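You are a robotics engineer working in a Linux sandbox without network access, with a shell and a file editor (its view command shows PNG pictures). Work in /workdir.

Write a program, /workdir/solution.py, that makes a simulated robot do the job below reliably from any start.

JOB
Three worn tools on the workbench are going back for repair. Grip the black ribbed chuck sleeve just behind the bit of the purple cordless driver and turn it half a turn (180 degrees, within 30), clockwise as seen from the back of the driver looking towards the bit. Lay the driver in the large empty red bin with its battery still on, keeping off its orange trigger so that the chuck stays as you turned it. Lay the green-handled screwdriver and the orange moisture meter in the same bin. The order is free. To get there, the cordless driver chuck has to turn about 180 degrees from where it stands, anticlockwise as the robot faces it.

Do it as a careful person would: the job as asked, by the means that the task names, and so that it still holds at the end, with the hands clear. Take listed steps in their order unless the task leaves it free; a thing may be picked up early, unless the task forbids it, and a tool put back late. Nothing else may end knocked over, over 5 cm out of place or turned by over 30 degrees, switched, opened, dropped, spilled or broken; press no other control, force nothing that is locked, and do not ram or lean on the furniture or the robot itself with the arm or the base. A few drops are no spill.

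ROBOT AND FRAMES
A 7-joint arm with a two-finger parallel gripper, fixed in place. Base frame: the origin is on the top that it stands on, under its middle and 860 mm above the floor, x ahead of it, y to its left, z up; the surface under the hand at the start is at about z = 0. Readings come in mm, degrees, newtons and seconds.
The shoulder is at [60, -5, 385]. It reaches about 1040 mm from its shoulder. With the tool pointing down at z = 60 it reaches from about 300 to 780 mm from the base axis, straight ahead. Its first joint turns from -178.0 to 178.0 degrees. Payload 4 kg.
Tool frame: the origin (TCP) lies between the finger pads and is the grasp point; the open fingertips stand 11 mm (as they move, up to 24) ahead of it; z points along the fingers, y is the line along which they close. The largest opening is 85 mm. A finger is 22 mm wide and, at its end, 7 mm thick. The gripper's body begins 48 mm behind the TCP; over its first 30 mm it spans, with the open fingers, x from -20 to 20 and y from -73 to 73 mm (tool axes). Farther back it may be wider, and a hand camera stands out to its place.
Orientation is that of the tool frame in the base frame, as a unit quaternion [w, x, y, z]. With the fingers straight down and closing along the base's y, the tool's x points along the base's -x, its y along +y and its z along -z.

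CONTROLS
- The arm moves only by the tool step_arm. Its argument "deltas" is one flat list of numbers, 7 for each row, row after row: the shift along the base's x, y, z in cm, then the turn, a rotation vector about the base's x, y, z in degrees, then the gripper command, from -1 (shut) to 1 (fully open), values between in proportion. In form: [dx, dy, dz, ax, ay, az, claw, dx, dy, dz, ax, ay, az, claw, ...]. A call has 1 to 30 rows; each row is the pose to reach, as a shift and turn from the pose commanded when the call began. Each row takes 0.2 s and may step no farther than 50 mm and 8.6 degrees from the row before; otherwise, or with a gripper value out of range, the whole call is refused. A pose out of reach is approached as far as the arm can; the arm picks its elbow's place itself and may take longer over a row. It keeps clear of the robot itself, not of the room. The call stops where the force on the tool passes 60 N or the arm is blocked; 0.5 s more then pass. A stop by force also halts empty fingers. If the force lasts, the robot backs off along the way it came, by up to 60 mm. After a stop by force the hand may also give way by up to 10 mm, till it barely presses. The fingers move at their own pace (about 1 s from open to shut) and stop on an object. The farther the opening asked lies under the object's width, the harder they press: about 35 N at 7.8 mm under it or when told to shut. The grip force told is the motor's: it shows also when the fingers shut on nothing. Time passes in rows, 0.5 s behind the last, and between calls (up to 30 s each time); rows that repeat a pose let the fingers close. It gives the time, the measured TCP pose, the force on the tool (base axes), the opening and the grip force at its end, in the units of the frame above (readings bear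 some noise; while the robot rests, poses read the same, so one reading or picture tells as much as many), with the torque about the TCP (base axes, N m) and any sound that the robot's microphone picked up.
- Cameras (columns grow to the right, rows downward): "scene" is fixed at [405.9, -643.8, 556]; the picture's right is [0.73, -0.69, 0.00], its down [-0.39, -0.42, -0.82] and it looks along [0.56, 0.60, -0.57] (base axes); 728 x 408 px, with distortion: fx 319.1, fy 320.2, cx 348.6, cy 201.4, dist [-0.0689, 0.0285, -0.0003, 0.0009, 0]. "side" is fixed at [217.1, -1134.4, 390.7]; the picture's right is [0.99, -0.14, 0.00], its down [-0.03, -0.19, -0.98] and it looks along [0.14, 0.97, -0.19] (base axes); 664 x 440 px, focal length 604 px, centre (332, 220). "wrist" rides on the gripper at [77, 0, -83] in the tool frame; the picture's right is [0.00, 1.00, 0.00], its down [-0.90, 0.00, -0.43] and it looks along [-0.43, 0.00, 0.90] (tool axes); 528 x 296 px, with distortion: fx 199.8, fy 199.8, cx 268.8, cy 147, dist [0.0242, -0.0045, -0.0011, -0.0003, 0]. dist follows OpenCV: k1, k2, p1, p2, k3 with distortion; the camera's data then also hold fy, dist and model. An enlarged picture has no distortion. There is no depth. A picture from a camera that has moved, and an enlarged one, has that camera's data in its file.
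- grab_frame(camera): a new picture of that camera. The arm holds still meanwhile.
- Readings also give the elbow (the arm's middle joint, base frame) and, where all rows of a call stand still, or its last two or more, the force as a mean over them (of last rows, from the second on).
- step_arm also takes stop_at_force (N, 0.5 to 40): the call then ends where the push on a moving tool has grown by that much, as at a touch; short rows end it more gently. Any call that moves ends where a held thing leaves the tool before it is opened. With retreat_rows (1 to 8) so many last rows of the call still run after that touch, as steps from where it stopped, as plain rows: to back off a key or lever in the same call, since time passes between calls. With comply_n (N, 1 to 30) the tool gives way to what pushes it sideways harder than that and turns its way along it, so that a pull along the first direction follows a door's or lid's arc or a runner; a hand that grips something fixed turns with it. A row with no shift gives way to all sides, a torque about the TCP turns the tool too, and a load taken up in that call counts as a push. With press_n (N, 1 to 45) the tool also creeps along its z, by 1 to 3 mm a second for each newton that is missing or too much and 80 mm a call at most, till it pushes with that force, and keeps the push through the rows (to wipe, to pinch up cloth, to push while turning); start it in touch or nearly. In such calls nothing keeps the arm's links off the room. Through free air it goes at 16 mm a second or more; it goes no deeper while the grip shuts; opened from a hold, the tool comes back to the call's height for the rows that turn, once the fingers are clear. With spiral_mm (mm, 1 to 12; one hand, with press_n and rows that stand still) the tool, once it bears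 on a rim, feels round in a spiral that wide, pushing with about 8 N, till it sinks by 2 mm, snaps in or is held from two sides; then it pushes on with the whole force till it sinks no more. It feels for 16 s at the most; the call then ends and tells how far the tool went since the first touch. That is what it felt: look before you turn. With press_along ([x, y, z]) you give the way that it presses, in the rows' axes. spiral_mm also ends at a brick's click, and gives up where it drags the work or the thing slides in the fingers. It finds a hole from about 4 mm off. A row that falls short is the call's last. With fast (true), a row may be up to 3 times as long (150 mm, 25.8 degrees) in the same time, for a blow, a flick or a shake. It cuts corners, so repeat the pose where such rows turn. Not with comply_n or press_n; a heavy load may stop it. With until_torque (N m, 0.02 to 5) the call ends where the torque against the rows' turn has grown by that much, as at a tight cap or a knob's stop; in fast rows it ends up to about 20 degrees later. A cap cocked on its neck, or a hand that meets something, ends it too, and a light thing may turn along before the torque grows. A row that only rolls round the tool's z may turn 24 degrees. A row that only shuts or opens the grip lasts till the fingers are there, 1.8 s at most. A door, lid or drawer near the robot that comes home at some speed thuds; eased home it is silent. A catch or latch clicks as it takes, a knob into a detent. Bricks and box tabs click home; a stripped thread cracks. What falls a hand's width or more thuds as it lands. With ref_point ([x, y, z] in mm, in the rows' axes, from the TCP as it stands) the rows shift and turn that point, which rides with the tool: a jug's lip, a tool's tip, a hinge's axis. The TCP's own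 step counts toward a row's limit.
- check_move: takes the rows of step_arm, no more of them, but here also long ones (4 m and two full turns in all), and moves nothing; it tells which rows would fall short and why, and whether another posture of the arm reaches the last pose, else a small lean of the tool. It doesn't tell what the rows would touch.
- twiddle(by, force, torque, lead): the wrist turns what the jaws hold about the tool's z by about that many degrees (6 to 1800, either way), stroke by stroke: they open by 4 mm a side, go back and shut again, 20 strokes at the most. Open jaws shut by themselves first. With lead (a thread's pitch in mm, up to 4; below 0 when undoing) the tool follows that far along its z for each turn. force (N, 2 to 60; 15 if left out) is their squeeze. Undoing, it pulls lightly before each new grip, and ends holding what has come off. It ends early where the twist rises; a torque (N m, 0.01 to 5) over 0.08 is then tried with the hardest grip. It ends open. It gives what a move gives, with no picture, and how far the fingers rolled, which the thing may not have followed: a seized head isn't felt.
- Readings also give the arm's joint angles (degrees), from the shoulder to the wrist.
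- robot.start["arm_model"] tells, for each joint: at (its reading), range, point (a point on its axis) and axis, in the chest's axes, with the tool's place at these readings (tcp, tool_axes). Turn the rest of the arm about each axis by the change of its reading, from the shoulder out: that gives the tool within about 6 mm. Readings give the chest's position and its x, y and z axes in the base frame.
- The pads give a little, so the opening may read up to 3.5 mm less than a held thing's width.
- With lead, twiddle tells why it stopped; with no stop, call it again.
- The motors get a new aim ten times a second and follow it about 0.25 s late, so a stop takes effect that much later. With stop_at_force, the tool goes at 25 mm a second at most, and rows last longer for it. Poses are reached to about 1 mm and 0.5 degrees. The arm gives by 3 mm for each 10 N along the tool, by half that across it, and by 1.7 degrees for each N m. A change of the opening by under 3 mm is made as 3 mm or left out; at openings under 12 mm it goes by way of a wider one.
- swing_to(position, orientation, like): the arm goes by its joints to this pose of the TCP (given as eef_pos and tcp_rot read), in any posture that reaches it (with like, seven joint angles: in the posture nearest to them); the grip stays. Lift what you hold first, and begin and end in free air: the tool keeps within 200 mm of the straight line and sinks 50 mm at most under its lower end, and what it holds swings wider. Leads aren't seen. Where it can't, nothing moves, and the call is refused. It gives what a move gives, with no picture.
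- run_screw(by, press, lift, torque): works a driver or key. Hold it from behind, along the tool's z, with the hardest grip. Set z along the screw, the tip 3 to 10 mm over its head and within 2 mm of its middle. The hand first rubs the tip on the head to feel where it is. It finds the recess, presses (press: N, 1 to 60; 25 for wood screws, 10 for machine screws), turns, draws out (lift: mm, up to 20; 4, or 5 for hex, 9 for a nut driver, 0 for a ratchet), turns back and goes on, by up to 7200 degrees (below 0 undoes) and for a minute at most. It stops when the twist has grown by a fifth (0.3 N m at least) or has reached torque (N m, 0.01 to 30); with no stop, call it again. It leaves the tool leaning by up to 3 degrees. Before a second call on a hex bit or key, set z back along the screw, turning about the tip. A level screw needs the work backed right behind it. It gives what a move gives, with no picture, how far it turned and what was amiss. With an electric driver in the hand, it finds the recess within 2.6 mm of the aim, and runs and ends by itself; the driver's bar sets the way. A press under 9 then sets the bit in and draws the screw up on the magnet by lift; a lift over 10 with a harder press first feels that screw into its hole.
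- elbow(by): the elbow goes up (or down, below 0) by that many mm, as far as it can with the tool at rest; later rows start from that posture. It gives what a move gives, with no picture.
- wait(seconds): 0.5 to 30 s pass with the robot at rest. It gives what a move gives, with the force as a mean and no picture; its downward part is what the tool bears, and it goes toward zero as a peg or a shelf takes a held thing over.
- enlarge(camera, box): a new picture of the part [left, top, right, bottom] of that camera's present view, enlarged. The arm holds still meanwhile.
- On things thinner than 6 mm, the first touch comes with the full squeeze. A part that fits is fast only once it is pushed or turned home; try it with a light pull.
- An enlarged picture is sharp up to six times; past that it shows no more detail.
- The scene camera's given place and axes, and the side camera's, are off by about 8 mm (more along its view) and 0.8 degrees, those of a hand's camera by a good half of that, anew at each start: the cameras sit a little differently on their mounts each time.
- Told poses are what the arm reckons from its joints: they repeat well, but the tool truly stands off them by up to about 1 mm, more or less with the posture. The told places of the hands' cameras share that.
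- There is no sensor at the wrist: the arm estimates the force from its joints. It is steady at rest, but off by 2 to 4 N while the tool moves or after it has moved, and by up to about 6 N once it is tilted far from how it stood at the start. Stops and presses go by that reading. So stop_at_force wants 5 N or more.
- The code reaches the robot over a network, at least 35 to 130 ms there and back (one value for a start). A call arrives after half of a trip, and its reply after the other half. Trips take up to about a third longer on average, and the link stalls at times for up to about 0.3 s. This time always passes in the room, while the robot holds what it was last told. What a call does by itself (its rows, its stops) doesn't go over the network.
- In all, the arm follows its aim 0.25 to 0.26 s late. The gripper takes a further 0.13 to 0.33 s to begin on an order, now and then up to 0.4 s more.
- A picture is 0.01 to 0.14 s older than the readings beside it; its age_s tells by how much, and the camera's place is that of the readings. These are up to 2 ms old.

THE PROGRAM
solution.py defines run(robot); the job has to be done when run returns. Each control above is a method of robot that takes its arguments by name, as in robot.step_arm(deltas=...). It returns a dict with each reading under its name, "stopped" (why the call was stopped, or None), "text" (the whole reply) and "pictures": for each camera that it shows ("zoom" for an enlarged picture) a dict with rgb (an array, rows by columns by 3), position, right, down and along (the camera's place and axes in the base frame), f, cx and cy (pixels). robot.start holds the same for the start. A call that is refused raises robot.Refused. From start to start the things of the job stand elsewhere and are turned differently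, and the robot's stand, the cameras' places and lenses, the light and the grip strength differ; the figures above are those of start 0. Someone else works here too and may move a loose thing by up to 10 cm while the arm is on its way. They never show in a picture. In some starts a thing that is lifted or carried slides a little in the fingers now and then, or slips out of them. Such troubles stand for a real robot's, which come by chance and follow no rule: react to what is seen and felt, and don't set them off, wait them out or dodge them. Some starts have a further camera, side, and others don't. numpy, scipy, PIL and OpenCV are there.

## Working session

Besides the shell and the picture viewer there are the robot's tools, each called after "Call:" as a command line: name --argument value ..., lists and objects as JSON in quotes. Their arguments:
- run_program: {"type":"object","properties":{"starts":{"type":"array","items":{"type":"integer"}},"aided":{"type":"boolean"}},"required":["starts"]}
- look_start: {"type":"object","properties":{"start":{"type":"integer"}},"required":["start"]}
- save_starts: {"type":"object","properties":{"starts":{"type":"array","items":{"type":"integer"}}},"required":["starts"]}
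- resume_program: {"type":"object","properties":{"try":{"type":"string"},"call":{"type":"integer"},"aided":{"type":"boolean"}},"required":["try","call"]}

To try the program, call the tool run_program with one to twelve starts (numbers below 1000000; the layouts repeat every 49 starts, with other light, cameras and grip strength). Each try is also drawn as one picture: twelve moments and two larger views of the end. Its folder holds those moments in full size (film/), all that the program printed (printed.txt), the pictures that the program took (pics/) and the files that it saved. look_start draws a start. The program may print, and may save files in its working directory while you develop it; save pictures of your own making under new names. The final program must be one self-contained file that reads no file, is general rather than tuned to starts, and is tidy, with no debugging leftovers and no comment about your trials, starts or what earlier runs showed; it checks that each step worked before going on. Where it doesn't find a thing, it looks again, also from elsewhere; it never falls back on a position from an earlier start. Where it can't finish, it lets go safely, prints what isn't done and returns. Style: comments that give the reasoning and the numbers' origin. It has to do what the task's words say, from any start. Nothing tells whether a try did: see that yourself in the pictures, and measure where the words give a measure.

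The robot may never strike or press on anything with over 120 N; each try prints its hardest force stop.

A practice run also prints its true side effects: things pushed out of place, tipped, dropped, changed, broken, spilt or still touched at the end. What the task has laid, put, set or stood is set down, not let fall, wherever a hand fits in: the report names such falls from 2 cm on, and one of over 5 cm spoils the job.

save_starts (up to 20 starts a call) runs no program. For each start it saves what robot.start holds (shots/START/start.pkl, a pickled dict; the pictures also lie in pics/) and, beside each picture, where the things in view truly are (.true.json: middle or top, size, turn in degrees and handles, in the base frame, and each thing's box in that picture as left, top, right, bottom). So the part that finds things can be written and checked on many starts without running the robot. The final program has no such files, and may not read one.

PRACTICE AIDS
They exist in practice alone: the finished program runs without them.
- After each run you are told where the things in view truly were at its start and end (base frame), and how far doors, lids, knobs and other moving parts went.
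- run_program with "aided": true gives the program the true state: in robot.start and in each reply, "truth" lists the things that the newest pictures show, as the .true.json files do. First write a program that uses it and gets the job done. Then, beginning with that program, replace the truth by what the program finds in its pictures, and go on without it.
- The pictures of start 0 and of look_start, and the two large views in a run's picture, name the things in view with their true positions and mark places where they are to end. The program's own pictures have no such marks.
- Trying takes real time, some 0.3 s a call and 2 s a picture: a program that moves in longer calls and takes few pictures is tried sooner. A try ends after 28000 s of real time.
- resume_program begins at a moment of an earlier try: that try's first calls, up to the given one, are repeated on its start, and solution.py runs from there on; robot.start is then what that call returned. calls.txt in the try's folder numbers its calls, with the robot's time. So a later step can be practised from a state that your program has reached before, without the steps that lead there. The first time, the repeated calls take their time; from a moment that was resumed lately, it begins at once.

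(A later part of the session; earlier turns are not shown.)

```bash
cd /workdir && cat src/h_*.py
```

```text
# ------------------------------------------------------------------------------------------
# Plans.  A plan's score is its least clearance in mm, less a little for whatever is awkward.
# ------------------------------------------------------------------------------------------

ENOUGH = 25.0       # more clearance than this brings nothing
GOOD = 8.0          # a score that leaves twice the error of a close look
LIGHT = ("screwdriver", "meter")
HANDY = 695         # the farthest that an upright hand gets at the driver's handle, with 25 to spare


class Grasp(collections.namedtuple("Grasp", "name spot back azimuth lean width opening hover")):
    """How the hand holds a thing, in the thing's frame.  The TCP stays `back` mm behind `spot`;
    `hover` mm higher the open fingers just clear the thing."""

    def kind(self):
        return self.name, self.spot, self.azimuth, self.lean

    def on_chuck(self):
        return self.name == "driver" and self.spot[0] > CHUCK[0] - 15

    def tool(self, pose, base=0, roll=0):
        """The tool pose for the thing lying at this pose, with the fingertips 3 mm up at least."""
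        R = axes_of(pose) @ hand(self.azimuth, self.lean, roll)
        p = placed(self.spot, pose) - self.back * R[:, 2]
        lowest = p[2] + R[2, 2] * tip_ahead(self.width) - abs(R[2, :2]) @ (11, self.width / 2 + 7)
        return p + (base + max(0, 3 - lowest)) * Z, R

    def reach(self, pose, base=0):
        """The same, but rolled towards the arm by up to 12 degrees where it is too far otherwise."""
        p, R = self.tool(pose, base)
        inward = -np.sign(R[:, 1] @ (p - SHOULDER))
        for roll in range(1, 13):
            if not too_far(p, R):
                break
            p, R = self.tool(pose, base, inward * roll)
        return p, R

    def thing(self, p, R):
        """The pose of the thing held so, for the tool at this pose."""
        x, y, _ = p + self.back * R[:, 2]
        return compose((x, y, attitude(R)[0] - self.azimuth), (-self.spot[0], -self.spot[1], 0))

    def as_seen(self, pose, p, R):
        """The grasp as it really is, if the thing is at this pose and the tool at that one."""
        spot = (p + self.back * R[:, 2] - placed((0, 0, 0), pose)) @ axes_of(pose)
        return self._replace(spot=tuple(spot), azimuth=wrap(attitude(R)[0] - pose[2]))


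def grasps(name, spot, back, line, leans, *sizes):
    """Grasps across a part that runs along `line`, with the camera on either side.  The leans
    count positive where the wrist goes back along that line."""
    return [Grasp(name, spot, back, line + flip, -lean if flip else lean, *sizes)
            for lean in leans for flip in (0, 180)]


# The first spot of each thing is near its balance point, the others are for when that one is
# hemmed in.  The leans stop where the palm would meet the meter's upright switch or the driver's
# foot.  On the driver's handle the pads stay 25 mm and more from the trigger.
GRASPS = {
    "screwdriver": [grasp for opening in (54, 44) for x in (15, -8, 34) for grasp in
                    grasps("screwdriver", (x, 0, 15), 10, 0, (0, 13, -13, 26, -26, 38, -38), 32, opening, 42)]
    + [grasp for x in (80, 110) for grasp in grasps("screwdriver", (x, 0, 15), 10, 0, (0, 13, -13, -26), 6, 26, 42)],
    "meter": [grasp for opening in (76, 66) for x, back in ((8, 25), (24, 35), (38, 38), (-10, 5)) for grasp in
              grasps("meter", (x, 0, 15), 10, 0, sorted({0, min(back, 13), -13, back, -26, -38}, key=abs),
                     56, opening, 36)],
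    "driver": grasps("driver", (0, -2, 34), 3, 84, (0, 12, -12, 19, -24), 44, 72, 60),
}
CHUCK = (110, *CHUCK_AXIS)       # the middle of the ribbed sleeve
CHUCK_GRASPS = grasps("driver", CHUCK, 8, 0, (0, -10, 10, -20, 20, -30), 39, 57, 50)

# Three ways of lying flat in the bin, side by side, with room for the fingers: found by
# maximising the least gap, in the bin's frame.  Each also serves turned by half a turn.
PACKINGS = [
    {"driver": (-70, 3, 1), "meter": (59, 11, 44), "screwdriver": (47, -109, 55)},
    {"driver": (-73, 4, 0), "meter": (63, 26, 19), "screwdriver": (93, -47, 225)},
    {"driver": (-73, 4, -1), "meter": (74, -17, 270), "screwdriver": (19, -109, 90)},
    {"driver": (-73, 5, 0), "meter": (76, -93, 41), "screwdriver": (45, -23, 54)},
]
PACKINGS += [{name: compose((0, 0, 180), slot) for name, slot in packing.items()} for packing in PACKINGS]

# Take with `grasp`, slide through the poses of `way`, and (if there is one) carry to `target`.
Move = collections.namedtuple("Move", "score grasp way target")
NO_MOVE = Move(-FAR, None, None, None)


def best_of(moves):
    return max(moves, key=lambda move: move.score, default=NO_MOVE)


def ease(room, grasp, pose, most_roll=0, opening=None):
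    """The score of the hand being at the thing, were that at this pose.  Little play for the
    fingers spoils it too: with 5 mm a side it can just be good.  One failure of a grip may be
    chance; each further one makes another grip look better."""
    p, R = grasp.reach(pose, room.base(grasp.name, pose))
    roll = abs(attitude(R)[2])
    if roll > most_roll + 0.5 or not within_reach(p, R):
        return -FAR
    play = (grasp.opening - grasp.width) / 2 - roll / 4       # between an open finger and the thing
    clear = min(room.clearance(hand_at(p, R, opening or grasp.opening), grasp.name), 6 * (play - 3.5))
    off_balance = abs(grasp.spot[0] - GRASPS[grasp.name][0].spot[0]) if grasp.name in LIGHT else 0
    failures = max(room.setbacks[grasp.kind()] - 1, 0)
    return min(clear, ENOUGH) - 0.1 * abs(grasp.lean) - 0.8 * roll - 0.25 * off_balance - 4 * failures


def shifts(pose, step, count, swivel=0, turns=0):
    """A grid of poses around this one: `count` steps each way and `turns` swivels each way."""
    grid = np.mgrid[-count:count + 1, -count:count + 1, -turns:turns + 1]
    return pose + np.moveaxis(grid, 0, -1) * (step, step, swivel)


def slide_room(room, name, poses, *skip):
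    """The clearance at poses to which the thing is slid.  Where it lies may be tight through no
    fault of the way, so the way only has to widen from there, by 1 mm in 5."""
    start = room.poses[name]
    tight = max(ENOUGH - room.room_for(name, [start], *skip)[0], 0)
    grace = np.maximum([tight - 0.2 * apart(start, pose) for pose in poses], 0)
    return np.minimum(room.room_for(name, poses, *skip) + grace, ENOUGH)


def straight_slides(room, name, ends, *skip):
    """For each end pose, the least clearance on the straight way there."""
    return np.min([slide_room(room, name, [blend(room.poses[name], end, share) for end in ends], *skip)
                   for share in np.linspace(1, 0, 7, endpoint=False)], 0)


class WaysOut:
    """The widest ways along the bench to poses at which a thing can be lifted.  The driver has
    to come nearer, often turning as it goes; a light thing only out from under the driver's bit."""

    TOLL = 0.25 * np.linalg.norm(np.mgrid[-1:2, -1:2, -1:2], axis=0)      # keeps the ways short

    def __init__(self, room, name):
        def headroom(poses):
            lifted = np.min([room.room_for(name, poses, lift=lift) for lift in (10, 20, 30)], 0)
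            return np.where(lifted < room.room_for(name, poses) - 3, lifted, ENOUGH)

        pose = room.poses[name]
        if name == "driver":
            self.grid = shifts(pose, 13, 13, 8, 12)
        else:
            self.grid = shifts(pose, 12, 0 if headroom([pose])[0] > GOOD else 8)
        self.start = tuple(np.array(self.grid.shape[:3]) // 2)
        out = radius(np.moveaxis(self.grid, -1, 0))
        allowed = room.bench.inland(self.grid) >= min(60, room.bench.inland(pose) - 1)
        if name == "driver":
            allowed &= (out > min(radius(pose), 570) - 40) & (out < max(radius(pose) + 1, HANDY))
        clear = np.full(allowed.shape, -np.inf)
        clear[allowed] = slide_room(room, name, self.grid[allowed])
        self.width = np.full(allowed.shape, -FAR)
        self.width[self.start] = ENOUGH
        for _ in range(2 * len(clear)):
            onward = ndimage.grey_dilation(self.width, structure=-self.TOLL, mode="constant", cval=-FAR)
            self.width = np.maximum(self.width, np.minimum(onward, clear))
        cells = np.argwhere(self.width > -GOOD)
        scores = self.width[tuple(cells.T)]
        if name != "driver":
            scores = np.minimum(scores, headroom(self.grid[tuple(cells.T)]))
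        self.ends = [(scores[k], tuple(cells[k])) for k in np.argsort(-scores)]

    def way_to(self, cell):
        width, way = np.pad(self.width, 1, constant_values=-np.inf), [self.grid[cell]]
        while cell != self.start:
            around = width[tuple(slice(k, k + 3) for k in cell)] - self.TOLL
            around[around + self.TOLL <= self.width[cell]] = -np.inf
            cell = tuple(np.add(cell, np.unravel_index(around.argmax(), around.shape)) - 1)
            way.append(self.grid[cell])
        return way[::-1]


def plan_carry(room, name, targets, most_burden=MOST_BURDEN, ways=None):
    """The best way of taking the thing from where it lies to one of these poses."""
    def bearable(grasp, pose):
        # The first test only saves time: a degree of lean gains less than 2.5 mm.
        return name != "driver" or (radius(pose) < 595 + 2.5 * abs(grasp.lean)
                                    and burden(*grasp.tool(pose)) <= most_burden)

    best, ways = NO_MOVE, ways or WaysOut(room, name)
    for grasp, target in itertools.product(GRASPS[name], targets):
        if not bearable(grasp, target):
            continue
        # In the bin the fingers open by just 7 mm a side, and their place is known better.
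        score = ease(room, grasp, target, opening=grasp.width + 14) + 4
        if score > best.score:
            score = min(score, ease(room, grasp, room.poses[name], 12))
        ends = itertools.takewhile(lambda end: min(score, end[0]) > best.score, ways.ends)
        for sliding, cell in itertools.islice((end for end in ends if bearable(grasp, ways.grid[end[1]])), 5):
            way = ways.way_to(cell)
            holding = min(ease(room, grasp, pose, 12, grasp.width) for pose in way[::-3])
            best = best_of([best, Move(min(score, sliding, holding), grasp, way, target)])
    return best


def plan_righting(room, name, pose, targets, most_burden):
    """The same for a thing that lies askew at this full pose; the hand is tilted with it.

    A meter that has rolled over is laid as it is, and planned for as a flat one in the space that
    it takes up.  On an edge it is 27 mm wide, stands 13 higher and tips 22 towards its switch; on
    its back, that switch holds it 29 higher."""
    choices, quarters = GRASPS[name], round(pose[5] / 90) if name == "meter" else 0
    if quarters:
        aside, higher, to_top, narrower = (22 * quarters, 13, 10, 29) if quarters % 2 else (0, 29, 0, 0)
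        pose = unrolled(name, pose, 90 * quarters)
        pose = nudged(pose, np.array([0, -aside, -higher, 0, 0, 0]), np.zeros(3), axes_of(pose))
        choices = [grasp._replace(spot=(grasp.spot[0], aside, grasp.spot[2] + higher + to_top),
                                  width=grasp.width - narrower, opening=grasp.opening - narrower) for grasp in choices]

    def score(grasp, target):
        p, R = grasp.tool(pose)
        tilt = np.degrees(np.arccos(-R[2, 2]))
        if tilt > 50 or not within_reach(p, R):
            return -FAR
        overload = max(burden(p, R), burden(*grasp.tool(target))) - most_burden if name == "driver" else 0
        clear = min(room.clearance(hand_at(p, R, grasp.opening), name), (grasp.opening - grasp.width) * 2)
        return (min(clear, ease(room, grasp, target, opening=grasp.width + 14) + 4)
                - 0.2 * tilt - 10 * max(overload, 0) - 4 * room.setbacks[grasp.kind()])

    return best_of(Move(score(grasp, target), grasp, [pose], target) for grasp in choices for target in targets)


def slots_for(name, bin_pose, packing):
    """Where the thing may lie in the bin; the meter fits either way round."""
    slot = compose(bin_pose, packing[name])
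    return [slot, compose(slot, (4, 0, 180))] if name == "meter" else [slot]


def roomiest(room, name, pose, step, count, swivel=0, turns=0, skip=()):
    """The pose near this one at which the thing is farthest from everything else."""
    poses = shifts(pose, step, count, swivel, turns).reshape(-1, 3)
    clear = np.minimum(room.room_for(name, poses, *skip), ENOUGH)
    return poses[np.argmax(clear - [0.15 * apart(pose, other) for other in poses])]


def rolled(grasp, pose, degrees):
    """The tool pose on the chuck, rolled clockwise about its axis as seen from the back."""
    about, middle = turn(heading(pose[2]), degrees), placed(CHUCK, pose)
    p, R = grasp.tool(pose)
    return middle + about @ (p - middle), about @ R


def plan_strokes(room):
    """A grasp of the chuck and the range (low, high) of roll that is free for it.  Beyond 30
    degrees the open fingers' knuckles would come near the bench and the trigger."""
    pose, best = room.poses["driver"], (-FAR, None, None)
    for grasp in CHUCK_GRASPS:
        free = {}
        for degrees in range(-30, 31, 10):
            p, R = rolled(grasp, pose, degrees)
            free[degrees] = room.clearance(hand_at(p, R, grasp.opening), "driver") if within_reach(p, R) else -FAR
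        for low, high in itertools.product(range(-30, 1, 10), range(0, 31, 10)):
            if high - low >= 30:
                clear = min(ENOUGH, *(value for degrees, value in free.items() if low <= degrees <= high))
                score = clear - 0.2 * abs(grasp.lean) - 0.25 * (60 - high + low)
                best = max(best, (score, grasp, (low, high)), key=lambda plan: plan[0])
    return best


def plan_drag(room):
    """Pull the driver by its chuck till the handle is within reach.  It trails like a caster, so
    it keeps its bearing best if it is pulled along the line from its balance point to the chuck."""
    pose, ends, askew = room.poses["driver"], [], []
    for degrees in range(-40, 41, 10):
        way = heading(pose[2] + bearing(CHUCK) + degrees)
        for length in range(10, 330, 5):
            if radius(pose + length * way) <= HANDY - 10:
                ends.append(pose + length * way)
                askew.append(0.2 * abs(degrees))
                break
    if not ends:
        return NO_MOVE
    scores = straight_slides(room, "driver", ends) - askew
    end = ends[np.argmax(scores)]
    return best_of(Move(min(max(scores), ease(room, grasp, pose, 8), ease(room, grasp, end)), grasp, [pose, end], None)
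                   for grasp in CHUCK_GRASPS)


def plan_bin_slide(room, end):
    """A grip on one of the bin's walls for sliding it to this pose.  The bin keeps its bearing
    best if the way runs through the grip and the middle of its weight (3 N, the driver 16 N)."""
    pose = room.poses["bin"]
    inside = {name: compose(inverse(pose), room.poses[name]) for name in GRASPS if room.in_bin(name)}
    middle = inside["driver"][:2] * 16 / 22 if "driver" in inside else np.zeros(2)
    way = heading(bearing(end - pose) - pose[2])
    after = room.having({"bin": end, **{name: compose(end, place) for name, place in inside.items()}})
    moves = []
    for side in range(4):
        out, across = heading(90 * side), heading(90 * side + 90)
        wall, half = BIN_HALF[side % 2] - BIN_WALL / 2, BIN_HALF[1 - side % 2] - 30
        for along in np.linspace(-half, half, 13):
            spot = wall * out + along * across + (BIN_RIM - 8) * Z
            offset = abs(np.cross(way, spot - (*middle, 0))[2])
            for grasp in grasps("bin", tuple(spot), 14, 90 * side + 90, (0, 15, -15), BIN_WALL, 30, 34):
                score = ease(room, grasp, pose, 12)
                if score > -FAR:
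                    score = min(score, ease(after, grasp, end, 12))
                    moves.append(Move(score - offset * (0.2 if "driver" in inside else 0.1), grasp, [pose, end], None))
    return best_of(moves)


def corridor(room, end):
    """The bin's outline along its way to this pose."""
    return [("bin's outline", blend(room.poses["bin"], end, share)) for share in np.linspace(0, 1, 7)]


def in_the_way(room, end):
    """The light things that the bin would touch on its way here, or leave no room to grip."""
    names = []
    for name in LIGHT:
        points = placed(skin_of(name), room.poses[name])
        gaps = [room.distance(points, *solid) for solid in corridor(room, end)]
        there = room.having({"bin": end})
        if apart(room.poses["bin"], end) > 1 and not room.in_bin(name) and (
                min(gaps) < min(gaps[0] - 2, 15)
                or gaps[-1] < 50 and max(ease(there, grasp, room.poses[name], 12) for grasp in GRASPS[name]) < 12):
            names.append(name)
    return names


def packed(room, packing, *names):
    """The room with these things in their slots."""
    return room.having({name: compose(room.poses["bin"], packing[name]) for name in names})


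def plan_parking(room, name, bin_end, packing):
    """Put a light thing on bare bench, out of the bin's way, where it is easy to take to its slot."""
    pose, inland = room.poses[name], room.bench.inland
    later = packed(room.having({"bin": bin_end}), packing, *LIGHT[:LIGHT.index(name)])
    spots = np.array([spot for spot in shifts(pose, 30, 14, 30, 6)[:, :, 1:].reshape(-1, 3)
                      if 260 < radius(spot) < 690 and inland(spot) > 60
                      and inland(placed(skin_of(name)[::20], spot)).min() > 25])
    clear = np.minimum(room.reserving(corridor(room, bin_end)).room_for(name, spots), 45)
    best, ways = NO_MOVE, WaysOut(room, name)
    for k in np.argsort([0.02 * apart(pose, spot) for spot in spots] - clear)[:80]:
        move = plan_carry(room, name, [spots[k]], ways=ways)
        if move.score > best.score:
            onward = plan_carry(later.having({name: spots[k]}), name, slots_for(name, bin_end, packing))
            best = best_of([best, move._replace(score=min(move.score, onward.score, clear[k] - 15))])
        if best.score > GOOD + 2:
            break
    return best


def plan_driver(room, slot, most_burden):
    """The score of all that is left to do with the driver, once the light things are in the bin."""
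    score = ENOUGH
    if radius(room.poses["driver"]) > HANDY:
        drag = plan_drag(room)
        if drag.grasp is None:
            return -FAR
        score, room = drag.score, room.having({"driver": drag.way[-1]})
    return min(score, plan_strokes(room)[0], plan_carry(room, "driver", [slot], most_burden).score)


def plan_work_place(room, packings, most_burden):
    """Where the bin has to stand while it is filled, and how it is to be packed.

    The shoulder cannot hold the driver as far out as the bin mostly stands, so the bin is pulled
    in by as little as serves, and pushed back afterwards."""
    pose, inland = room.poses["bin"], room.bench.inland
    most_burden -= 0.4        # 8 mm, for the bin may not end just where it was meant to

    def serves(end, packing):
        slots = {name: compose(end, slot) for name, slot in packing.items()}
        return (min(inland(slot) for slot in slots.values()) > 25 and radius(slots["driver"]) < 650
                and any(burden(*grasp.tool(slots["driver"])) < most_burden for grasp in GRASPS["driver"])
                and all(any(within_reach(*grasp.tool(slots[name])) for grasp in GRASPS[name][:6]) for name in LIGHT))

    def outcome(end, packing, to_beat):
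        there, scores, parked = room.having({"bin": end}), [2 * GOOD], in_the_way(room, end)
        for name in LIGHT:
            if not room.in_bin(name) and name not in parked:      # at worst it is gripped anew on the way
                scores.append(max(plan_carry(there, name, slots_for(name, end, packing)).score, GOOD))
            there = packed(there, packing, name)
        if min(scores) > to_beat:
            scores.append(plan_driver(there, compose(end, packing["driver"]), most_burden))
        return min(scores)

    # With its middle 110 mm behind the edge, the bin stands firm wherever the driver lies in it.
    ends = np.array([pose] + [end for end in shifts(pose, 14, 28).reshape(-1, 3)
                              if 480 < radius(end) < 690 and 110 < inland(end) < 230])
    merit = straight_slides(room, "bin", ends, *(name for name in GRASPS if name in LIGHT or room.in_bin(name)))
    merit += 0.05 * np.minimum(inland(ends), 150) - 0.02 * np.linalg.norm(ends - pose, axis=1)
    merit -= [2 * len(in_the_way(room, end)) for end in ends]
    merit[0] += 5             # best of all if it can stay
    # For each packing: the best place as such, and two that leave the driver more room on the bench.
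    options = set()
    for number, packing in enumerate(packings):
        for bias in (0, -0.3 * inland(ends), -0.3 * inland(ends) + 0.1 * radius(ends.T)):
            serving = (k for k in np.argsort(-merit - bias) if serves(ends[k], packing))
            options.update((k, number) for k in itertools.islice(serving, 1))
    best = -np.inf, None, None
    for k, number in sorted(options, key=lambda option: -merit[option[0]]):
        if merit[k] + 2 * GOOD < best[0] + 2:
            break
        total = merit[k] + outcome(ends[k], packings[number], best[0] - merit[k])
        best = max(best, (total, ends[k], packings[number]), key=lambda plan: plan[0])
    return best
```

```bash
cd /workdir && sed -n 1,290p src/i_job.py
```

```text
# ------------------------------------------------------------------------------------------
# The job
# ------------------------------------------------------------------------------------------

TOOLS = LIGHT + ("driver",)
HALF_TURN = 180
WORST = -20         # the map draws furniture some 15 mm too large, so guarded moves may try down to this
# The battery is only a push fit, and a slide that judders tugs it off.  So the driver creeps, at
# 1.5 to 3 mm/s, and is steadied: pressed down at its chuck, or relieved at its handle, by about 4 N.
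# In mm a row, and mm above the height at which it was gripped:
SLIDES = {"by the chuck": (0.3, -2), "by the handle": (0.4, 3), "in the bin": (0.6, 0.5), "without it": (10, 0.5)}
SLIP = {"driver": 30, "meter": 16, "screwdriver": 24}      # how far a thing can sag in the hand and not fall
# The camera's height for a close look, which has the whole thing in the picture, and its middle.
CLOSE_LOOK = {"bin": (420, (0, 0, 0)), "driver": (340, (45, 10, 0)),
              "meter": (300, (0, 0, 0)), "screwdriver": (300, (50, 0, 0))}


class Stuck(Exception):
    """The job cannot be finished."""


class Job:
    """Each step is chosen from where the things are seen to lie, so a step that fails, or a thing
    that is moved or slips, just leads to another look and another step."""

    def __init__(self, robot):
        self.arm = Arm(robot)
        self.first_view = self.arm.view(robot.start["pictures"]["wrist"])
        self.poses, self.bench, self.lookouts = {}, None, []
        self.fresh = set()          # the things looked at since the hand was last among them
        self.doubted = {}           # poses that a look from just above did not bear out
        self.put_in = set()         # the things that the hand has set down in the bin
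        self.turned = 0.0           # how far the chuck has been turned
        self.home = None            # where the bin stood before it was pulled
        self.work_place = self.packing = self.planned_from = self.ready_at = None
        self.most_burden = MOST_BURDEN
        self.unsure = set()         # the things that a mishap may have shifted or left askew
        self.rolled_over = set()    # those that no longer look like their flat model
        self.taken_from = {}        # where each thing was last lifted
        self.held = self.shut_at = self.chosen = self.touched = None
        self.setbacks = collections.Counter()        # how often each grip has gone wrong

    @property
    def room(self):
        return Room(self.bench, dict(self.poses), [], self.setbacks)

    # ---- Looking -------------------------------------------------------------------------

    def view_from(self, way, out, side=0):
        self.arm.travel(*camera_over(SHOULDER + out * heading(way), 470, side))
        return self.arm.look()

    def view_over(self, name, aside=0):
        """A close picture, with the thing a little above its middle, away from the fingers.
        Nearer in, the wrist goes beside the camera: behind it, it would be straight, or cramped."""
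        height, middle = CLOSE_LOOK[name]
        spot = placed(middle, self.poses[name])
        way = bearing(spot - SHOULDER)
        bend = posture(*camera_over(spot - 0.12 * height * heading(way), height))[5]
        side = 0 if bend > 18 and radius(spot) > 400 else np.copysign(80, wrap(attitude(self.arm.R)[0] - way))
        spot += aside * heading(way + side + 90) - 0.12 * height * heading(way + side)
        self.arm.travel(*camera_over(spot, height, side))
        return self.arm.look()

    def locate(self, name, views, least_seen=0.6):
        """The thing's pose in these pictures, or None."""
        last = self.poses.get(name)
        if name != "bin":
            return find(views, name, self.height_of(name), last, least_seen, name in self.unsure | self.rolled_over)
        pose = find([self.behind_tools(view) for view in views], name, 0, last, least_seen / 2)
        if pose is not None and last is not None and abs(wrap(pose[2] - last[2])) > 90:
            pose = compose(pose, (0, 0, 180))            # it looks the same both ways round
        return pose

    def glimpse(self, name, view):
        """The same for a picture from so near that it shows only a part of the thing, which is
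        therefore only looked for about where it should be."""
        view = self.behind_tools(view) if name == "bin" else view
        score, pose = settle([view], name, raised(self.poses[name], self.height_of(name)), 0.015)
        return pose[:3] if score > LIKELY else None

    def behind_tools(self, view):
        return view.behind([placed(part, self.poses[tool]) + self.height_of(tool) * Z
                            for tool in TOOLS if tool in self.poses for part in SOLIDS[tool]])

    def height_of(self, name):
        if self.held and self.held.name == name:
            return max(self.arm.p[2] - self.held.tool((0, 0, 0))[0][2], 0)
        return self.room.base(name) if {name, "bin"} <= set(self.poses) else 0

    def survey(self):
        """Find the four things and map the bench between them."""
        arm, views = self.arm, [self.first_view]
        start = bearing(arm.p - SHOULDER)
        arm.swing(*camera_over(SHOULDER + 620 * heading(start), 470))
        for aside in (0, -35, 35, -70, 70, -105, 105):           # a picture spans some 80 degrees
            views.append(self.view_from(np.clip(start + aside, -165, 165), 620))
            learn_wood(arm.camera, views)
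            self.find_missing(views[-2:], ("bin", "driver"))
            if len(self.poses) == 2:
                break
        else:
            raise Stuck("the bin and the driver were not both seen")
        # Three arcs over the bench between the two; each spot is then in several pictures.
        ways = [bearing(pose - SHOULDER) for pose in self.poses.values()]
        arc = np.linspace(min(ways) - 20, max(ways) + 22, 7)
        self.lookouts = ([(way, 750, 0) for way in arc[::2]] + [(way, 520, 0) for way in arc[-2::-2]]
                         + [(way, 330, -80) for way in arc[::2]])
        views += [self.view_from(*lookout) for lookout in self.lookouts]
        learn_wood(arm.camera, views)
        calibrate(arm.camera, views)
        self.find_missing(views[1:], LIGHT)
        for name in ("screwdriver", "meter", "driver", "bin"):
            views.append(self.inspect(name))
        self.bench = Bench(views[1:], self.poses)

    def find_missing(self, views, names):
        for name in names:
            pose = None if name in self.poses else self.locate(name, views)
            if pose is not None:
                self.poses[name] = pose

    def search(self, name):
        """Look all over the bench for a thing, beginning where it was last."""
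        ways = [lookout[0] for lookout in self.lookouts]
        last = self.poses.get(name, SHOULDER + 500 * heading(np.mean(ways)))
        near = sorted(self.lookouts, key=lambda l: np.linalg.norm((SHOULDER + l[1] * heading(l[0]) - last)[:2]))
        wider = [(way, out, 0) for way in (min(ways) - 30, max(ways) + 30) for out in (450, 720)]
        for lookout in near + wider:
            pose = self.locate(name, [self.view_from(*lookout)], 0.45)
            if pose is not None:
                return pose
        raise Stuck(f"the {name} is nowhere to be seen")

    def inspect(self, name):
        """Measure a thing's pose from straight above, and note what else has moved nearby."""
        if name not in self.poses:
            self.poses[name] = self.search(name)
        for _ in range(3):
            view = self.view_over(name)
            self.notice(view, name)
            pose = self.locate(name, [view])
            well_placed = pose is not None and apart(pose, self.poses[name], 0) < 60
            self.poses[name] = self.search(name) if pose is None else pose
            if well_placed:
                break
        self.fresh.add(name)
        return view

    def notice(self, view, subject):
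        """Update the other things that this picture shows well.  It shows those in the bin from
        above; from the side only a real move, not a few mm, can be told."""
        for name in (*TOOLS, "bin"):
            if name == subject or name not in self.poses or name in self.rolled_over:
                continue
            if tally(view, name, raised(self.poses[name], self.height_of(name)))[2] > 0.8:
                pose = self.locate(name, [view])
                within = subject == "bin" and self.room.in_bin(name)
                if pose is None:
                    self.fresh.discard(name)
                elif within or apart(pose, self.poses[name]) > 20:
                    self.poses[name] = pose
                    (self.fresh.add if within else self.fresh.discard)(name)

    # ---- Handling ------------------------------------------------------------------------

    def approach(self, grasp):
        """Bring the open fingers round the thing, after a last look from just above it.
        Returns the pose that they went for.

        That look shows only part of the thing.  If it differs from the look from higher up, the
        thing may just have been moved; if it does so again at the same pose, the fuller look holds."""
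        arm, name, base = self.arm, grasp.name, self.room.base(grasp.name)
        pose, self.chosen = self.poses[name], grasp.kind()
        self.fresh.clear()
        p, R = grasp.reach(pose, base)
        arm.opening = grasp.opening
        arm.travel(p + grasp.hover * Z, R)
        seen = self.glimpse(name, arm.look())
        if seen is not None and apart(*(compose(at, (*grasp.spot[:2], 0)) for at in (pose, seen)), 50) < 12:
            pose = seen
        elif name not in self.doubted or apart(self.doubted[name], pose) > 8:
            self.doubted[name] = pose
            raise Trouble(f"the {name} does not show under the hand as it should")
        p, R = grasp.reach(pose, base)
        arm.move([(p + grasp.hover * Z, R)], 10)
        self.close_in(grasp, p, R)
        return pose

    def close_in(self, grasp, p, R):
        """The last stretch.  A finger that lands on something folds, which changes the gap."""
        self.touched = grasp.name
        self.fresh.clear()
        if self.arm.descend(p, R) or abs(self.arm.gap - grasp.opening) > 3.5:
            raise Trouble(f"a finger met something beside the {grasp.name}")

    def shut(self, grasp):
        self.held, self.shut_at = grasp, self.arm.R
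        self.arm.grip(0)
        self.check_hold()

    def holding(self):
        """Whether the gap is the held thing's width, give or take the pads' 3.5 mm and a taper."""
        return self.held is not None and abs(self.arm.gap - self.held.width) < min(6, 0.6 * self.held.width + 1)

    def check_hold(self):
        if not self.holding():
            raise Trouble(f"the fingers are {self.arm.gap:.0f} mm apart, which is not the {self.held.name}")

    def check_battery(self):
        """Without its battery the driver would hang askew in the hand, so it is left lying."""
        if self.arm.popped:
            raise Stuck("the battery was heard coming off the driver")

    def release(self, opening):
        """Open the fingers.  Whatever the hand has rolled while it held the chuck, the chuck has too."""
        if self.holding() and self.held.on_chuck():
            self.turned += rotvec(self.arm.R @ self.shut_at.T) @ heading(self.poses["driver"][2])
        self.held = None
        self.arm.grip(opening)

    def follow(self, poses, step, guard=None):
        """Move with the held thing, and keep its pose up to date; the bin takes its contents along."""
        name, room = self.held.name, self.room
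        try:
            self.arm.move(poses, step, guard)
        finally:
            self.poses[name] = self.held.thing(self.arm.p, self.arm.R)
            for tool in TOOLS:
                if name == "bin" and room.in_bin(tool):
                    self.poses[tool] = compose(self.poses[name], compose(inverse(room.poses[name]), room.poses[tool]))
        self.check_hold()

    def slide(self, way):
        """Slide the held thing through these poses.  Friction makes 5 N on the driver and 10 N on
        the full bin, so a push of 25 N means that something is in the way."""
        name, room = self.held.name, self.room
        step, lift = SLIDES["by the chuck" if self.held.on_chuck() else "by the handle" if name == "driver"
                            else "in the bin" if name == "bin" and room.in_bin("driver") else "without it"]
        fine = [blend(a, b, share) for a, b in zip(way, way[1:])
                for share in np.linspace(0, 1, int(apart(a, b) / 30) + 2)[1:]]
        if fine:
            self.follow([self.held.reach(pose, room.base(name) + lift) for pose in way[:1] + fine], step, guard=25)

    def look_in_hand(self):
        """See how the thing sits between the fingers, where it may have slid.  Returns the picture."""
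        arm, view, name = self.arm, self.arm.look(), self.held.name
        expected = raised(self.poses[name], self.height_of(name))
        seen = None if name in self.rolled_over else find_in_hand(view, name, expected, arm.p, arm.R)
        grasp = self.held if seen is None else self.held.as_seen(seen, arm.p, arm.R)
        if np.linalg.norm(np.subtract(grasp.spot, self.held.spot)) < 40:        # else it would have fallen
            self.held, self.poses[name] = grasp, grasp.thing(arm.p, arm.R)
        return view

    def fly(self, target):
        """Lift the held thing and take it over the target: 14 mm above or 42 beside all that it
        passes, even should it slip down the pads on the way, but no higher, since it might fall."""
        grasp, room = self.held, self.room
        limit = self.most_burden if grasp.name == "driver" else np.inf
        self.check_battery()
        p, R = grasp.tool(target)
        level, lifts = p[2], np.arange(10, 180, 4)
        path = [drawn_in(*pose, limit) for pose in route((at_height(self.arm.p, level), self.arm.R), (p, R))]
        needed = []
        for p, R in path:
            points = np.vstack([hand_at(p, R, grasp.width), placed(skin_of(grasp.name), grasp.thing(p, R))])
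            clear = room.clearance(points + lifts[:, None, None] * Z, grasp.name)
            needed.append(lifts[np.argmax(np.minimum(clear, 42))])
        heights = level + SLIP[grasp.name] + ndimage.maximum_filter1d(needed, 3)
        if self.arm.p[2] < level + 15:
            self.follow([(at_height(self.arm.p, level + 20), self.arm.R)], 8)
            if self.arm.p[2] < level + 12:
                self.most_burden -= 1
                raise Trouble(f"the arm cannot lift the {grasp.name} this far out")
        path = [drawn_in(at_height(p, z), R, limit) for (p, R), z in zip(path, heights)]
        try:
            self.follow([(at_height(self.arm.p, heights[0]), self.arm.R)] + path, 18)
        except Trouble:
            if not (self.holding() and self.arm.twisted()):
                raise
            self.arm.swing(*path[-1])
            self.follow(path[-1:], 18)

    def lower(self, target):
        """Set the held thing down, feeling for the touch.  A touch too early to come from a slip
        is an obstacle, such as the bin's rim."""
        arm, name = self.arm, self.held.name
        p, R = self.held.tool(target, self.room.floor(target))
```

```bash
cd /workdir && sed -n 291,560p src/i_job.py
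```

```text
        self.follow([(at_height(p, arm.p[2]), R)], 10)
        touched = arm.descend(p + 10 * Z, R)
        if touched and arm.p[2] > p[2] + SLIP[name] + 12:
            raise Trouble(f"the {name} met something {arm.p[2] - p[2]:.0f} mm above its place")
        self.check_hold()
        # The driver's 16 N have to pass to the floor; a light thing only has to touch.
        depth, guard = (6, 12 if touched else 25) if name == "driver" else (1.5, 7)
        arm.attempt([(p - depth * Z, R)], 3, guard)

    def carry(self, move):
        """Take a thing that lies flat to the move's target."""
        grasp, name = move.grasp, move.grasp.name
        self.poses[name] = self.approach(grasp)
        self.shut(grasp)
        self.look_in_hand()
        self.slide([self.poses[name]] + move.way[1:])
        self.taken_from[name] = self.poses[name]
        self.deliver(move.target)

    def right(self, move):
        """The same for one that lies askew: it is lifted clear of the bin's rim and levelled."""
        grasp, pose = move.grasp, move.way[0]
        p, R = grasp.tool(pose)
        self.chosen, self.arm.opening = grasp.kind(), grasp.opening
        self.arm.travel(p - (grasp.hover + 15) * R[:, 2], R)
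        self.close_in(grasp, p, R)
        self.shut(grasp)
        p = p + (BIN_RIM + SLIP[grasp.name] - placed(skin_of(grasp.name), pose)[:, 2].min()) * Z
        self.follow([(p, R), drawn_in(p, grasp.tool(pose[:3])[1])], 8)
        self.look_in_hand()
        self.deliver(move.target)

    def deliver(self, target):
        """Lay the held thing at the target.  If something is amiss on the way, it goes back."""
        name, bound_for_bin = self.held.name, self.room.floor(target) > 0
        self.put_in.discard(name)
        try:
            self.fly(target)
            view = self.look_in_hand()
            if bound_for_bin:
                seen = self.glimpse("bin", view)
                if seen is None or apart(seen, self.poses["bin"]) > 25:
                    raise Trouble("the bin is no longer where it was")
            self.lower(target)
        except Trouble:
            if self.holding() and self.height_of(name) > 12 and name in self.taken_from:
                self.fly(self.taken_from[name])
                self.lower(self.taken_from[name])
            raise
        self.release(self.held.width + 14)
        self.arm.rise(CRUISE)
        if bound_for_bin:
            self.put_in.add(name)
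        self.inspect("bin" if bound_for_bin else name)

    def drag(self, move):
        """Slide the bin by a wall, or the driver by its chuck."""
        grasp, name = move.grasp, move.grasp.name
        self.approach(grasp)
        if name == "bin" and self.home is None:
            self.home = self.poses[name]
        self.shut(grasp.as_seen(raised(self.poses[name], self.height_of(name)), self.arm.p, self.arm.R))
        self.slide(move.way)
        self.release(grasp.opening)
        self.inspect(name)

    def let_go(self):
        """Set down what is still held, right where it is, and get the hand clear."""
        arm, grasp = self.arm, self.held
        if self.holding() and self.height_of(grasp.name) > 6:
            arm.attempt([(arm.p - self.height_of(grasp.name) * Z, arm.R)], 8, guard=14)
        if grasp:
            self.release(max(grasp.width + 14, arm.gap + 10))
        self.fresh.clear()
        if arm.p[2] < CRUISE:
            arm.attempt([drawn_in(at_height(arm.p, 130 if arm.p[2] < 130 else CRUISE), arm.R)], 20)

    # ---- The steps -----------------------------------------------------------------------

    @staticmethod
    def possible(move, what):
        if move.score < WORST:
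            raise Trouble(f"there is no room to {what}")
        return move

    def examine(self, name):
        """After a mishap a tool may lean on the bin's wall or on another tool.  If so, it is laid
        in its slot, or else back where it came from."""
        pose = None
        if name != "bin":
            views = [self.view_over(name, aside) for aside in (0, 130, -130)]
            pose = find_askew(views, name, raised(self.poses[name], self.height_of(name)))
        self.unsure.discard(name)
        self.rolled_over.discard(name)
        if pose is not None:
            if abs(pose[5]) > 45:
                self.rolled_over.add(name)
            targets = slots_for(name, self.poses["bin"], self.packing) if self.next_in(name) else []
            move = plan_righting(self.room, name, pose, targets, self.most_burden)
            if move.score < 0 and name in self.taken_from:
                move = best_of([move, plan_righting(self.room, name, pose, [self.taken_from[name]], self.most_burden)])
            if move.score < -GOOD and self.room.in_bin(name):
                print(f"The {name} fell into the bin and cannot be gripped there; it stays as it lies.")
                self.put_in.add(name)
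            else:
                self.right(self.possible(move, f"right the {name}"))

    def fetch_bin(self):
        """Pull the bin to where it can be filled, or first clear its way of one thing."""
        room, pose = self.room, self.poses["bin"]
        if self.planned_from is None or apart(pose, self.planned_from) > 15:
            _, self.work_place, packing = plan_work_place(
                room, [self.packing] if self.put_in else PACKINGS, self.most_burden)
            if packing is None:
                raise Stuck("there is no place where the arm can fill the bin")
            self.packing, self.planned_from = packing, pose
        for name in in_the_way(room, self.work_place):
            if name not in self.fresh:
                self.inspect(name)
            else:
                self.carry(self.possible(plan_parking(room, name, self.work_place, self.packing), f"move the {name}"))
            return
        if apart(self.planned_from, self.work_place) > 1:
            self.drag(self.possible(plan_bin_slide(room, self.work_place), "grip the bin"))
        if apart(self.poses["bin"], self.work_place) < 25:
            self.ready_at = self.poses["bin"]

    def lay_light(self, name):
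        """Lay it in its slot; if no one grip serves at both ends, set it down in between."""
        room = self.room
        move = plan_carry(room, name, slots_for(name, room.poses["bin"], self.packing))
        if move.score < GOOD - 3:
            detour = plan_parking(room, name, room.poses["bin"], self.packing)
            move = detour if detour.score > move.score + 4 else move
        self.carry(self.possible(move, f"grip the {name}"))

    def fetch_driver(self):
        self.drag(self.possible(plan_drag(self.room), "pull the driver nearer"))

    def turn_chuck(self):
        """Grip the sleeve from above and roll the hand about its axis, stroke by stroke."""
        score, grasp, limits = plan_strokes(self.room)
        self.possible(Move(score, grasp, None, None), "turn the chuck")
        pose = self.poses["driver"] = self.approach(grasp)
        at = 0

        def roll_to(degrees):
            self.arm.move([rolled(grasp, pose, a) for a in np.linspace(at, degrees, 7)[1:]], 16, guard=25)
            return degrees

        for left in range(int((abs(HALF_TURN - self.turned) - 3) / (limits[1] - limits[0])) + 1, 0, -1):
            by = (HALF_TURN - self.turned) / left
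            at = roll_to((sum(limits) - by) / 2)
            self.shut(grasp)
            at = roll_to(at + by)
            self.check_hold()
            self.release(grasp.opening)
        roll_to(0)
        self.inspect("driver")

    def lay_driver(self):
        room = self.room
        slot = roomiest(room, "driver", compose(room.poses["bin"], self.packing["driver"]), 3, 3, 2, 2)
        move = plan_carry(room, "driver", [slot], self.most_burden)
        if move.score < 0:
            self.ready_at = self.planned_from = None         # another place for the bin may help
        self.carry(self.possible(move, "lift the driver"))

    def return_bin(self):
        """Push the bin back.  Up to 20 mm short of where it stood keeps it off its neighbours."""
        room = self.room
        yaw = room.poses["bin"][2] if abs(wrap(room.poses["bin"][2] - self.home[2])) < 10 else self.home[2]
        aim = np.r_[self.home[:2], yaw] - 6 * heading(bearing(self.home - SHOULDER))
        end = roomiest(room, "bin", aim, 5, 2, skip=[name for name in TOOLS if room.in_bin(name)])
        self.drag(self.possible(plan_bin_slide(room, end), "push the bin back"))

    # ---- What is done, and what comes next -----------------------------------------------

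    def laid(self, name):
        """Whether the thing has been set down in the bin, leaving room for those still to come."""
        room = self.room
        if name not in self.put_in or not room.in_bin(name):
            return False
        points = placed(skin_of(name), room.poses[name]) + BIN_FLOOR * Z
        return all(room.distance(points, other, compose(room.poses["bin"], self.packing[other])) > 2
                   for other in TOOLS if not room.in_bin(other))

    def bin_is_ready(self):
        return self.ready_at is not None and apart(self.poses["bin"], self.ready_at) < 20

    def next_in(self, name):
        """Whether all is ready for this thing to go into the bin."""
        return (self.bin_is_ready() and all(self.laid(other) for other in TOOLS[:TOOLS.index(name)])
                and (name != "driver" or abs(self.turned - HALF_TURN) <= 10))

    def bin_is_home(self):
        """Within 50 mm and 30 degrees of where it stood, less what a look may be off."""
        return self.home is None or (apart(self.home, self.poses["bin"], 0) < 35
                                     and abs(wrap(self.home[2] - self.poses["bin"][2])) < 20)

    def next_step(self):
        """The thing to look at first and the step to take; or None, when all is done."""
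        self.check_battery()
        if self.unsure:
            name = min(self.unsure)                          # the bin first
            return name, functools.partial(self.examine, name)
        waiting = [name for name in TOOLS if not self.laid(name)]
        if not waiting:
            return None if self.bin_is_home() else ("bin", self.return_bin)
        if not self.bin_is_ready():
            return "bin", self.fetch_bin
        if waiting[0] in LIGHT:
            return waiting[0], functools.partial(self.lay_light, waiting[0])
        if radius(self.poses["driver"]) > HANDY:
            return "driver", self.fetch_driver
        return "driver", self.turn_chuck if abs(self.turned - HALF_TURN) > 10 else self.lay_driver

    def work(self, next_step, most_steps, most_troubles):
        for _ in range(most_steps):
            step, self.chosen, self.touched = next_step(), None, None
            if step is None:
                return
            try:
                if step[0] in self.fresh:
                    step[1]()
                else:
                    self.inspect(step[0])
            except (Trouble, self.arm.robot.Refused) as trouble:
                print(f"Looking again: {trouble}.")
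                self.let_go()
                self.setbacks[self.chosen] += 1
                if self.touched:
                    self.unsure |= {self.touched, "bin"}
                most_troubles -= 1
                if most_troubles < 0:
                    raise Stuck("too many steps went wrong") from trouble
        raise Stuck("the steps brought no progress")

    def undone(self):
        left = [f"the {name} is not laid in the bin" for name in TOOLS
                if name not in self.put_in or not self.room.in_bin(name)]
        if abs(self.turned - HALF_TURN) > 10:
            left.append(f"the chuck is turned by {self.turned:.0f} of {HALF_TURN} degrees")
        if self.arm.popped:
            left.append("the battery is off")
        if not self.bin_is_home():
            left.append("the bin is not back in its place")
        return left


def run(robot):
    job = Job(robot)
    try:
        job.survey()
        job.work(job.next_step, 70, 14)
    except (Stuck, Trouble, robot.Refused) as reason:
        print(f"Giving up: {reason}.")
        with contextlib.suppress(Stuck, Trouble, robot.Refused):
            job.let_go()
            job.work(lambda: None if job.bin_is_home() else ("bin", job.return_bin), 6, 2)
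    left = job.undone()
    print("Not done: " + "; ".join(left) + "." if left else "Done: the chuck is turned and all three tools lie in the bin.")
```

```bash
cd /workdir && cat dev/wrap.py | head -120 && cat dev/ed.py && cat dev/lg.py | head -40
```

```text
_run = run
def run(robot):
    import pickle, time, traceback
    np.set_printoptions(precision=1, suppress=True, linewidth=220)
    log = open('log.txt', 'w'); T = {}; S = dict(t=0, job=None, n=0); data = []
    def L(*a): print('%5.0f' % S['t'], *a, file=log, flush=True)
    def tp(n):
        try:
            if n == 'driver':
                c = T['cordless driver chuck']; return compose((c['pivot'][0], c['pivot'][1], bearing(c['axis'])), (-99, -85, 0))
            if n == 'meter': t = T['moisture meter']; return np.array([*t['centre'][:2], wrap(t['yaw'] + 90)])
            if n == 'screwdriver': t = T['cross screwdriver']; return np.array([*t['handles'][0][:2], t['yaw']])
            t = T['bad parts bin']; return np.array([*t['top'][:2], t['yaw']])
        except KeyError: return None
    TN = dict(driver='cordless driver', meter='moisture meter', screwdriver='cross screwdriver')
    def err(n, pose):
        t = tp(n)
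        if t is None or pose is None: return ''
        e = compose(inverse(t), pose[:3])
        if n == 'bin' and abs(e[2]) > 90: e[2] = wrap(e[2] + 180)
        x = T.get(TN.get(n), {})
        return 'err %s' % e + (' z%.0f tilt%.0f' % (x['centre'][2], x['tilt']) if x else '')
    class Proxy:
        Refused = robot.Refused; start = robot.start
        def __getattr__(s, k):
            def call(**kw):
                if k == 'step_arm' and S.get('tamper'): kw = S['tamper'](kw)
                r = getattr(robot, k)(**kw); S['t'] = r.get('time', S['t']); S['last'] = r if 'eef_pos' in r else S.get('last'); S['n'] += 1
                for t in r.get('truth') or []: T[t['name']] = t
                for line in r['text'].split('\n'):
                    if 'heard' in line: L('   HEARD', line, '#%d' % S['n'])
                if k in ('grab_frame', 'enlarge'):
                    a = S['job'].arm; pic = dict(list(r['pictures'].values())[0]); 
                    data.append(dict(pic=pic, p=a.p, R=a.R, gap=a.gap, t=S['t'], true={n: tp(n) for n in MODELS}, T=dict(T), call=S['n']))
                elif r['stopped'] or 'out of reach' in r['text']:
                    L('   stop:', r['stopped'] or r['text'][-150:], 'p', r['eef_pos'], 'F', r['wrist_force'], 'q', r['joint angles'], 'gap', r['finger_gap'])
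                return r
            return call
    for t in robot.start.get('truth') or []: T[t['name']] = t
    def fmt(a):
        if isinstance(a, Move): return 'score %.0f ' % a.score + (fmt(a.grasp) + ' way %d to %s target %s' % (len(a.way or []), a.way[-1] if a.way else None, a.target) if a.grasp else '')
        if isinstance(a, Grasp): return '%s spot %s az %.0f lean %.0f open %.0f' % (a.name, np.array(a.spot[:2]), a.azimuth, a.lean, a.opening)
        return a if isinstance(a, str) else ''
    def hook(name, before=False, after=None):
        f = getattr(Job, name)
        def g(self, *a, **k):
            S['job'] = self
            if before: L(name.upper(), '#%d' % S['n'], *[fmt(x) for x in a])
            try: r = f(self, *a, **k)
            except Trouble as e:
                if before and not getattr(e, 'told', 0): L('  TROUBLE', e); e.told = 1
                raise
            if after: after(self, r, *a)
            return r
        setattr(Job, name, g)
    def st(tag):
        def f(self, r, *a):
            l = S['last']; L('  ', tag, 'p', self.arm.p, 'att', np.array(attitude(self.arm.R)), 'F', l['wrist_force'], 'gap', l['finger_gap'], 'q3,7 %.0f %.0f' % (l['joint angles'][2], l['joint angles'][6]), 'M', l['moment'], 'turned %.0f true %s' % (self.turned, T.get('cordless driver chuck', {}).get('now')) if self.turned > 3 else '', err(self.held.name, self.poses[self.held.name]) if self.held else '')
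        return f
    def located(self, r, name, views, *a):
        data[-1].setdefault('located', []).append((name, self.poses.get(name), self.height_of(name) if name != 'bin' else 0, r, a, dict(self.poses), self.held.name if self.held else None))
        L('     see', name, 'pic', len(data) - 1, r, err(name, r))
    def surveyed(self, r):
        L('mount', self.arm.camera.shift, rotvec(self.arm.camera.tilt), 'edge', self.bench.outward, self.bench.edge)
    for n in ('carry', 'drag', 'turn_chuck', 'search', 'let_go', 'inspect', 'right', 'examine'): hook(n, True)
    _hand, _askew = find_in_hand, find_askew
    def in_hand(view, name, e, p, R):
        r = _hand(view, name, e, p, R); j = S['job']
        data[-1].setdefault('located', []).append((name, e[:3], e[3], None if r is None else r[:3], (), dict(j.poses), name))
        if r is not None and abs(r[3] - e[3]) + abs(r[4:]).sum() > 0.1: L('   SLID', name, 'by %.0f' % (placed(MIDDLE[name], e) - placed(MIDDLE[name], r))[2], r[4:], 'expected z %.0f' % (e[3] + MIDDLE[name][2]), err(name, r[:3]))
        L('     see', name, 'pic', len(data) - 1, None if r is None else r[:3], err(name, r if r is None else r[:3])); return r
    def askew(views, name, flat):
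        t = time.process_time(); r = _askew(views, name, flat); data[-1]['askew'] = (name, flat, r); x = T.get(TN[name], {})
        L('   ASKEW', name, 'pic', len(data) - 1, r, 'flat', flat[:4], 'true', x.get('centre'), 'tilt', x.get('tilt'), x.get('foot_top_z'), '%.0fs' % (time.process_time() - t)); return r
    globals().update(find_in_hand=in_hand, find_askew=askew)
    if 'sabotage' in globals(): sabotage(S, L, robot)
    hook('survey', True, surveyed); hook('locate', False, located); hook('glimpse', False, lambda self, r, name, view: located(self, r, name, [view], 0.015))
    for n in ('shut', 'slide', 'fly', 'lower', 'release'): hook(n, False, st(n))
    _plan = plan_work_place
    def plan(*a):
        t = time.process_time(); r = _plan(*a); L('WORK PLACE', r[0], r[1], [i for i, p in enumerate(PACKINGS) if p is r[2]], '%.0fs' % (time.process_time() - t)); return r
    globals()['plan_work_place'] = plan
    try: _run(Proxy())
    except Exception: traceback.print_exc(file=log); print('CRASH', traceback.format_exc()[-300:])
    j = S['job']; c = j.arm.camera
    L('END turned', j.turned, 'true', T.get('cordless driver chuck', {}).get('now'), 'home', j.home, j.poses, 'cpu %.0f' % time.process_time())
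    pickle.dump(dict(data=data, first=dict(pic=robot.start['pictures']['wrist'], p=robot.start['eef_pos'], rot=robot.start['tcp_rot'], gap=robot.start['finger_gap']), cam=c.__dict__, bench=j.bench.__dict__ if j.bench else None), open('data.pkl', 'wb'))
    log.close()
def sub(p, *pairs):
    p='/workdir/'+p; s=open(p).read()
    for a,b in pairs:
        assert s.count(a)==1,(p,a,s.count(a))
        s=s.replace(a,b)
    open(p,'w').write(s)
"""short view of logs: python3 dev/lg.py [-v] run..."""
import sys, re
v = '-v' in sys.argv
for run in [a for a in sys.argv[1:] if a != '-v']:
    print('==', run)
    for l in open(f'runs/{run}/log.txt'):
        l = l.rstrip()
        if l.startswith('chest'): 
            if ' p [' in l: print('        ', l[l.index(' p ['):])
            continue
        m = re.search(r'err \[(.*?)\]', l); e = [abs(float(x)) for x in m.group(1).split()] if m else [0, 0, 0]
        big = max(e[:2]) > 4.5 or e[2] > 3.5
        w = l.split()
        if len(w) < 2: continue
        if w[1] == 'see' and not big and ('None' not in l or int(w[4]) < 4): continue
        if w[1] == 'INSPECT' or w[1] == 'LET_GO' or w[1] == 'mount': continue
        q = re.search(r'q3,7 (\S+) (\S+)', l)
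        if w[1] in ('shut', 'slide', 'fly', 'lower', 'release') and not v and not big and abs(float(q.group(1))) < 50 and abs(float(q.group(2))) < 160: continue
        l = re.sub(r'\s+', ' ', l).replace('[ ', '[')
        l = re.sub(r'stopped in row (\d+): the force on the tool changed.*? got', r'row \1 force', l)
        l = re.sub(r" \{'.*\}", '', l)
        print(l[:210])
```

```bash
cd /workdir && ls runs | tail -30; df -h /workdir | tail -1; du -sh runs; python3 -c "import sys; print(sys.version)"
```

```text
027_start3
027_start36
027_start4
028_start2
028_start23
028_start25
028_start3
028_start31
028_start33
028_start39
028_start9
029_start3
029_start31
029_start33
029_start35
030_start12
030_start13
030_start6
030_start8
031_start14
031_start15
031_start17
031_start6
032_start18
032_start19
032_start20
032_start21
032_start22
032_start26
032_start27
/dev/vda        252G  3.9G   78G   5% /
2.4G	runs
3.13.15 (main, Aug  5 2026, 12:25:43) [GCC 15.3.0]
```

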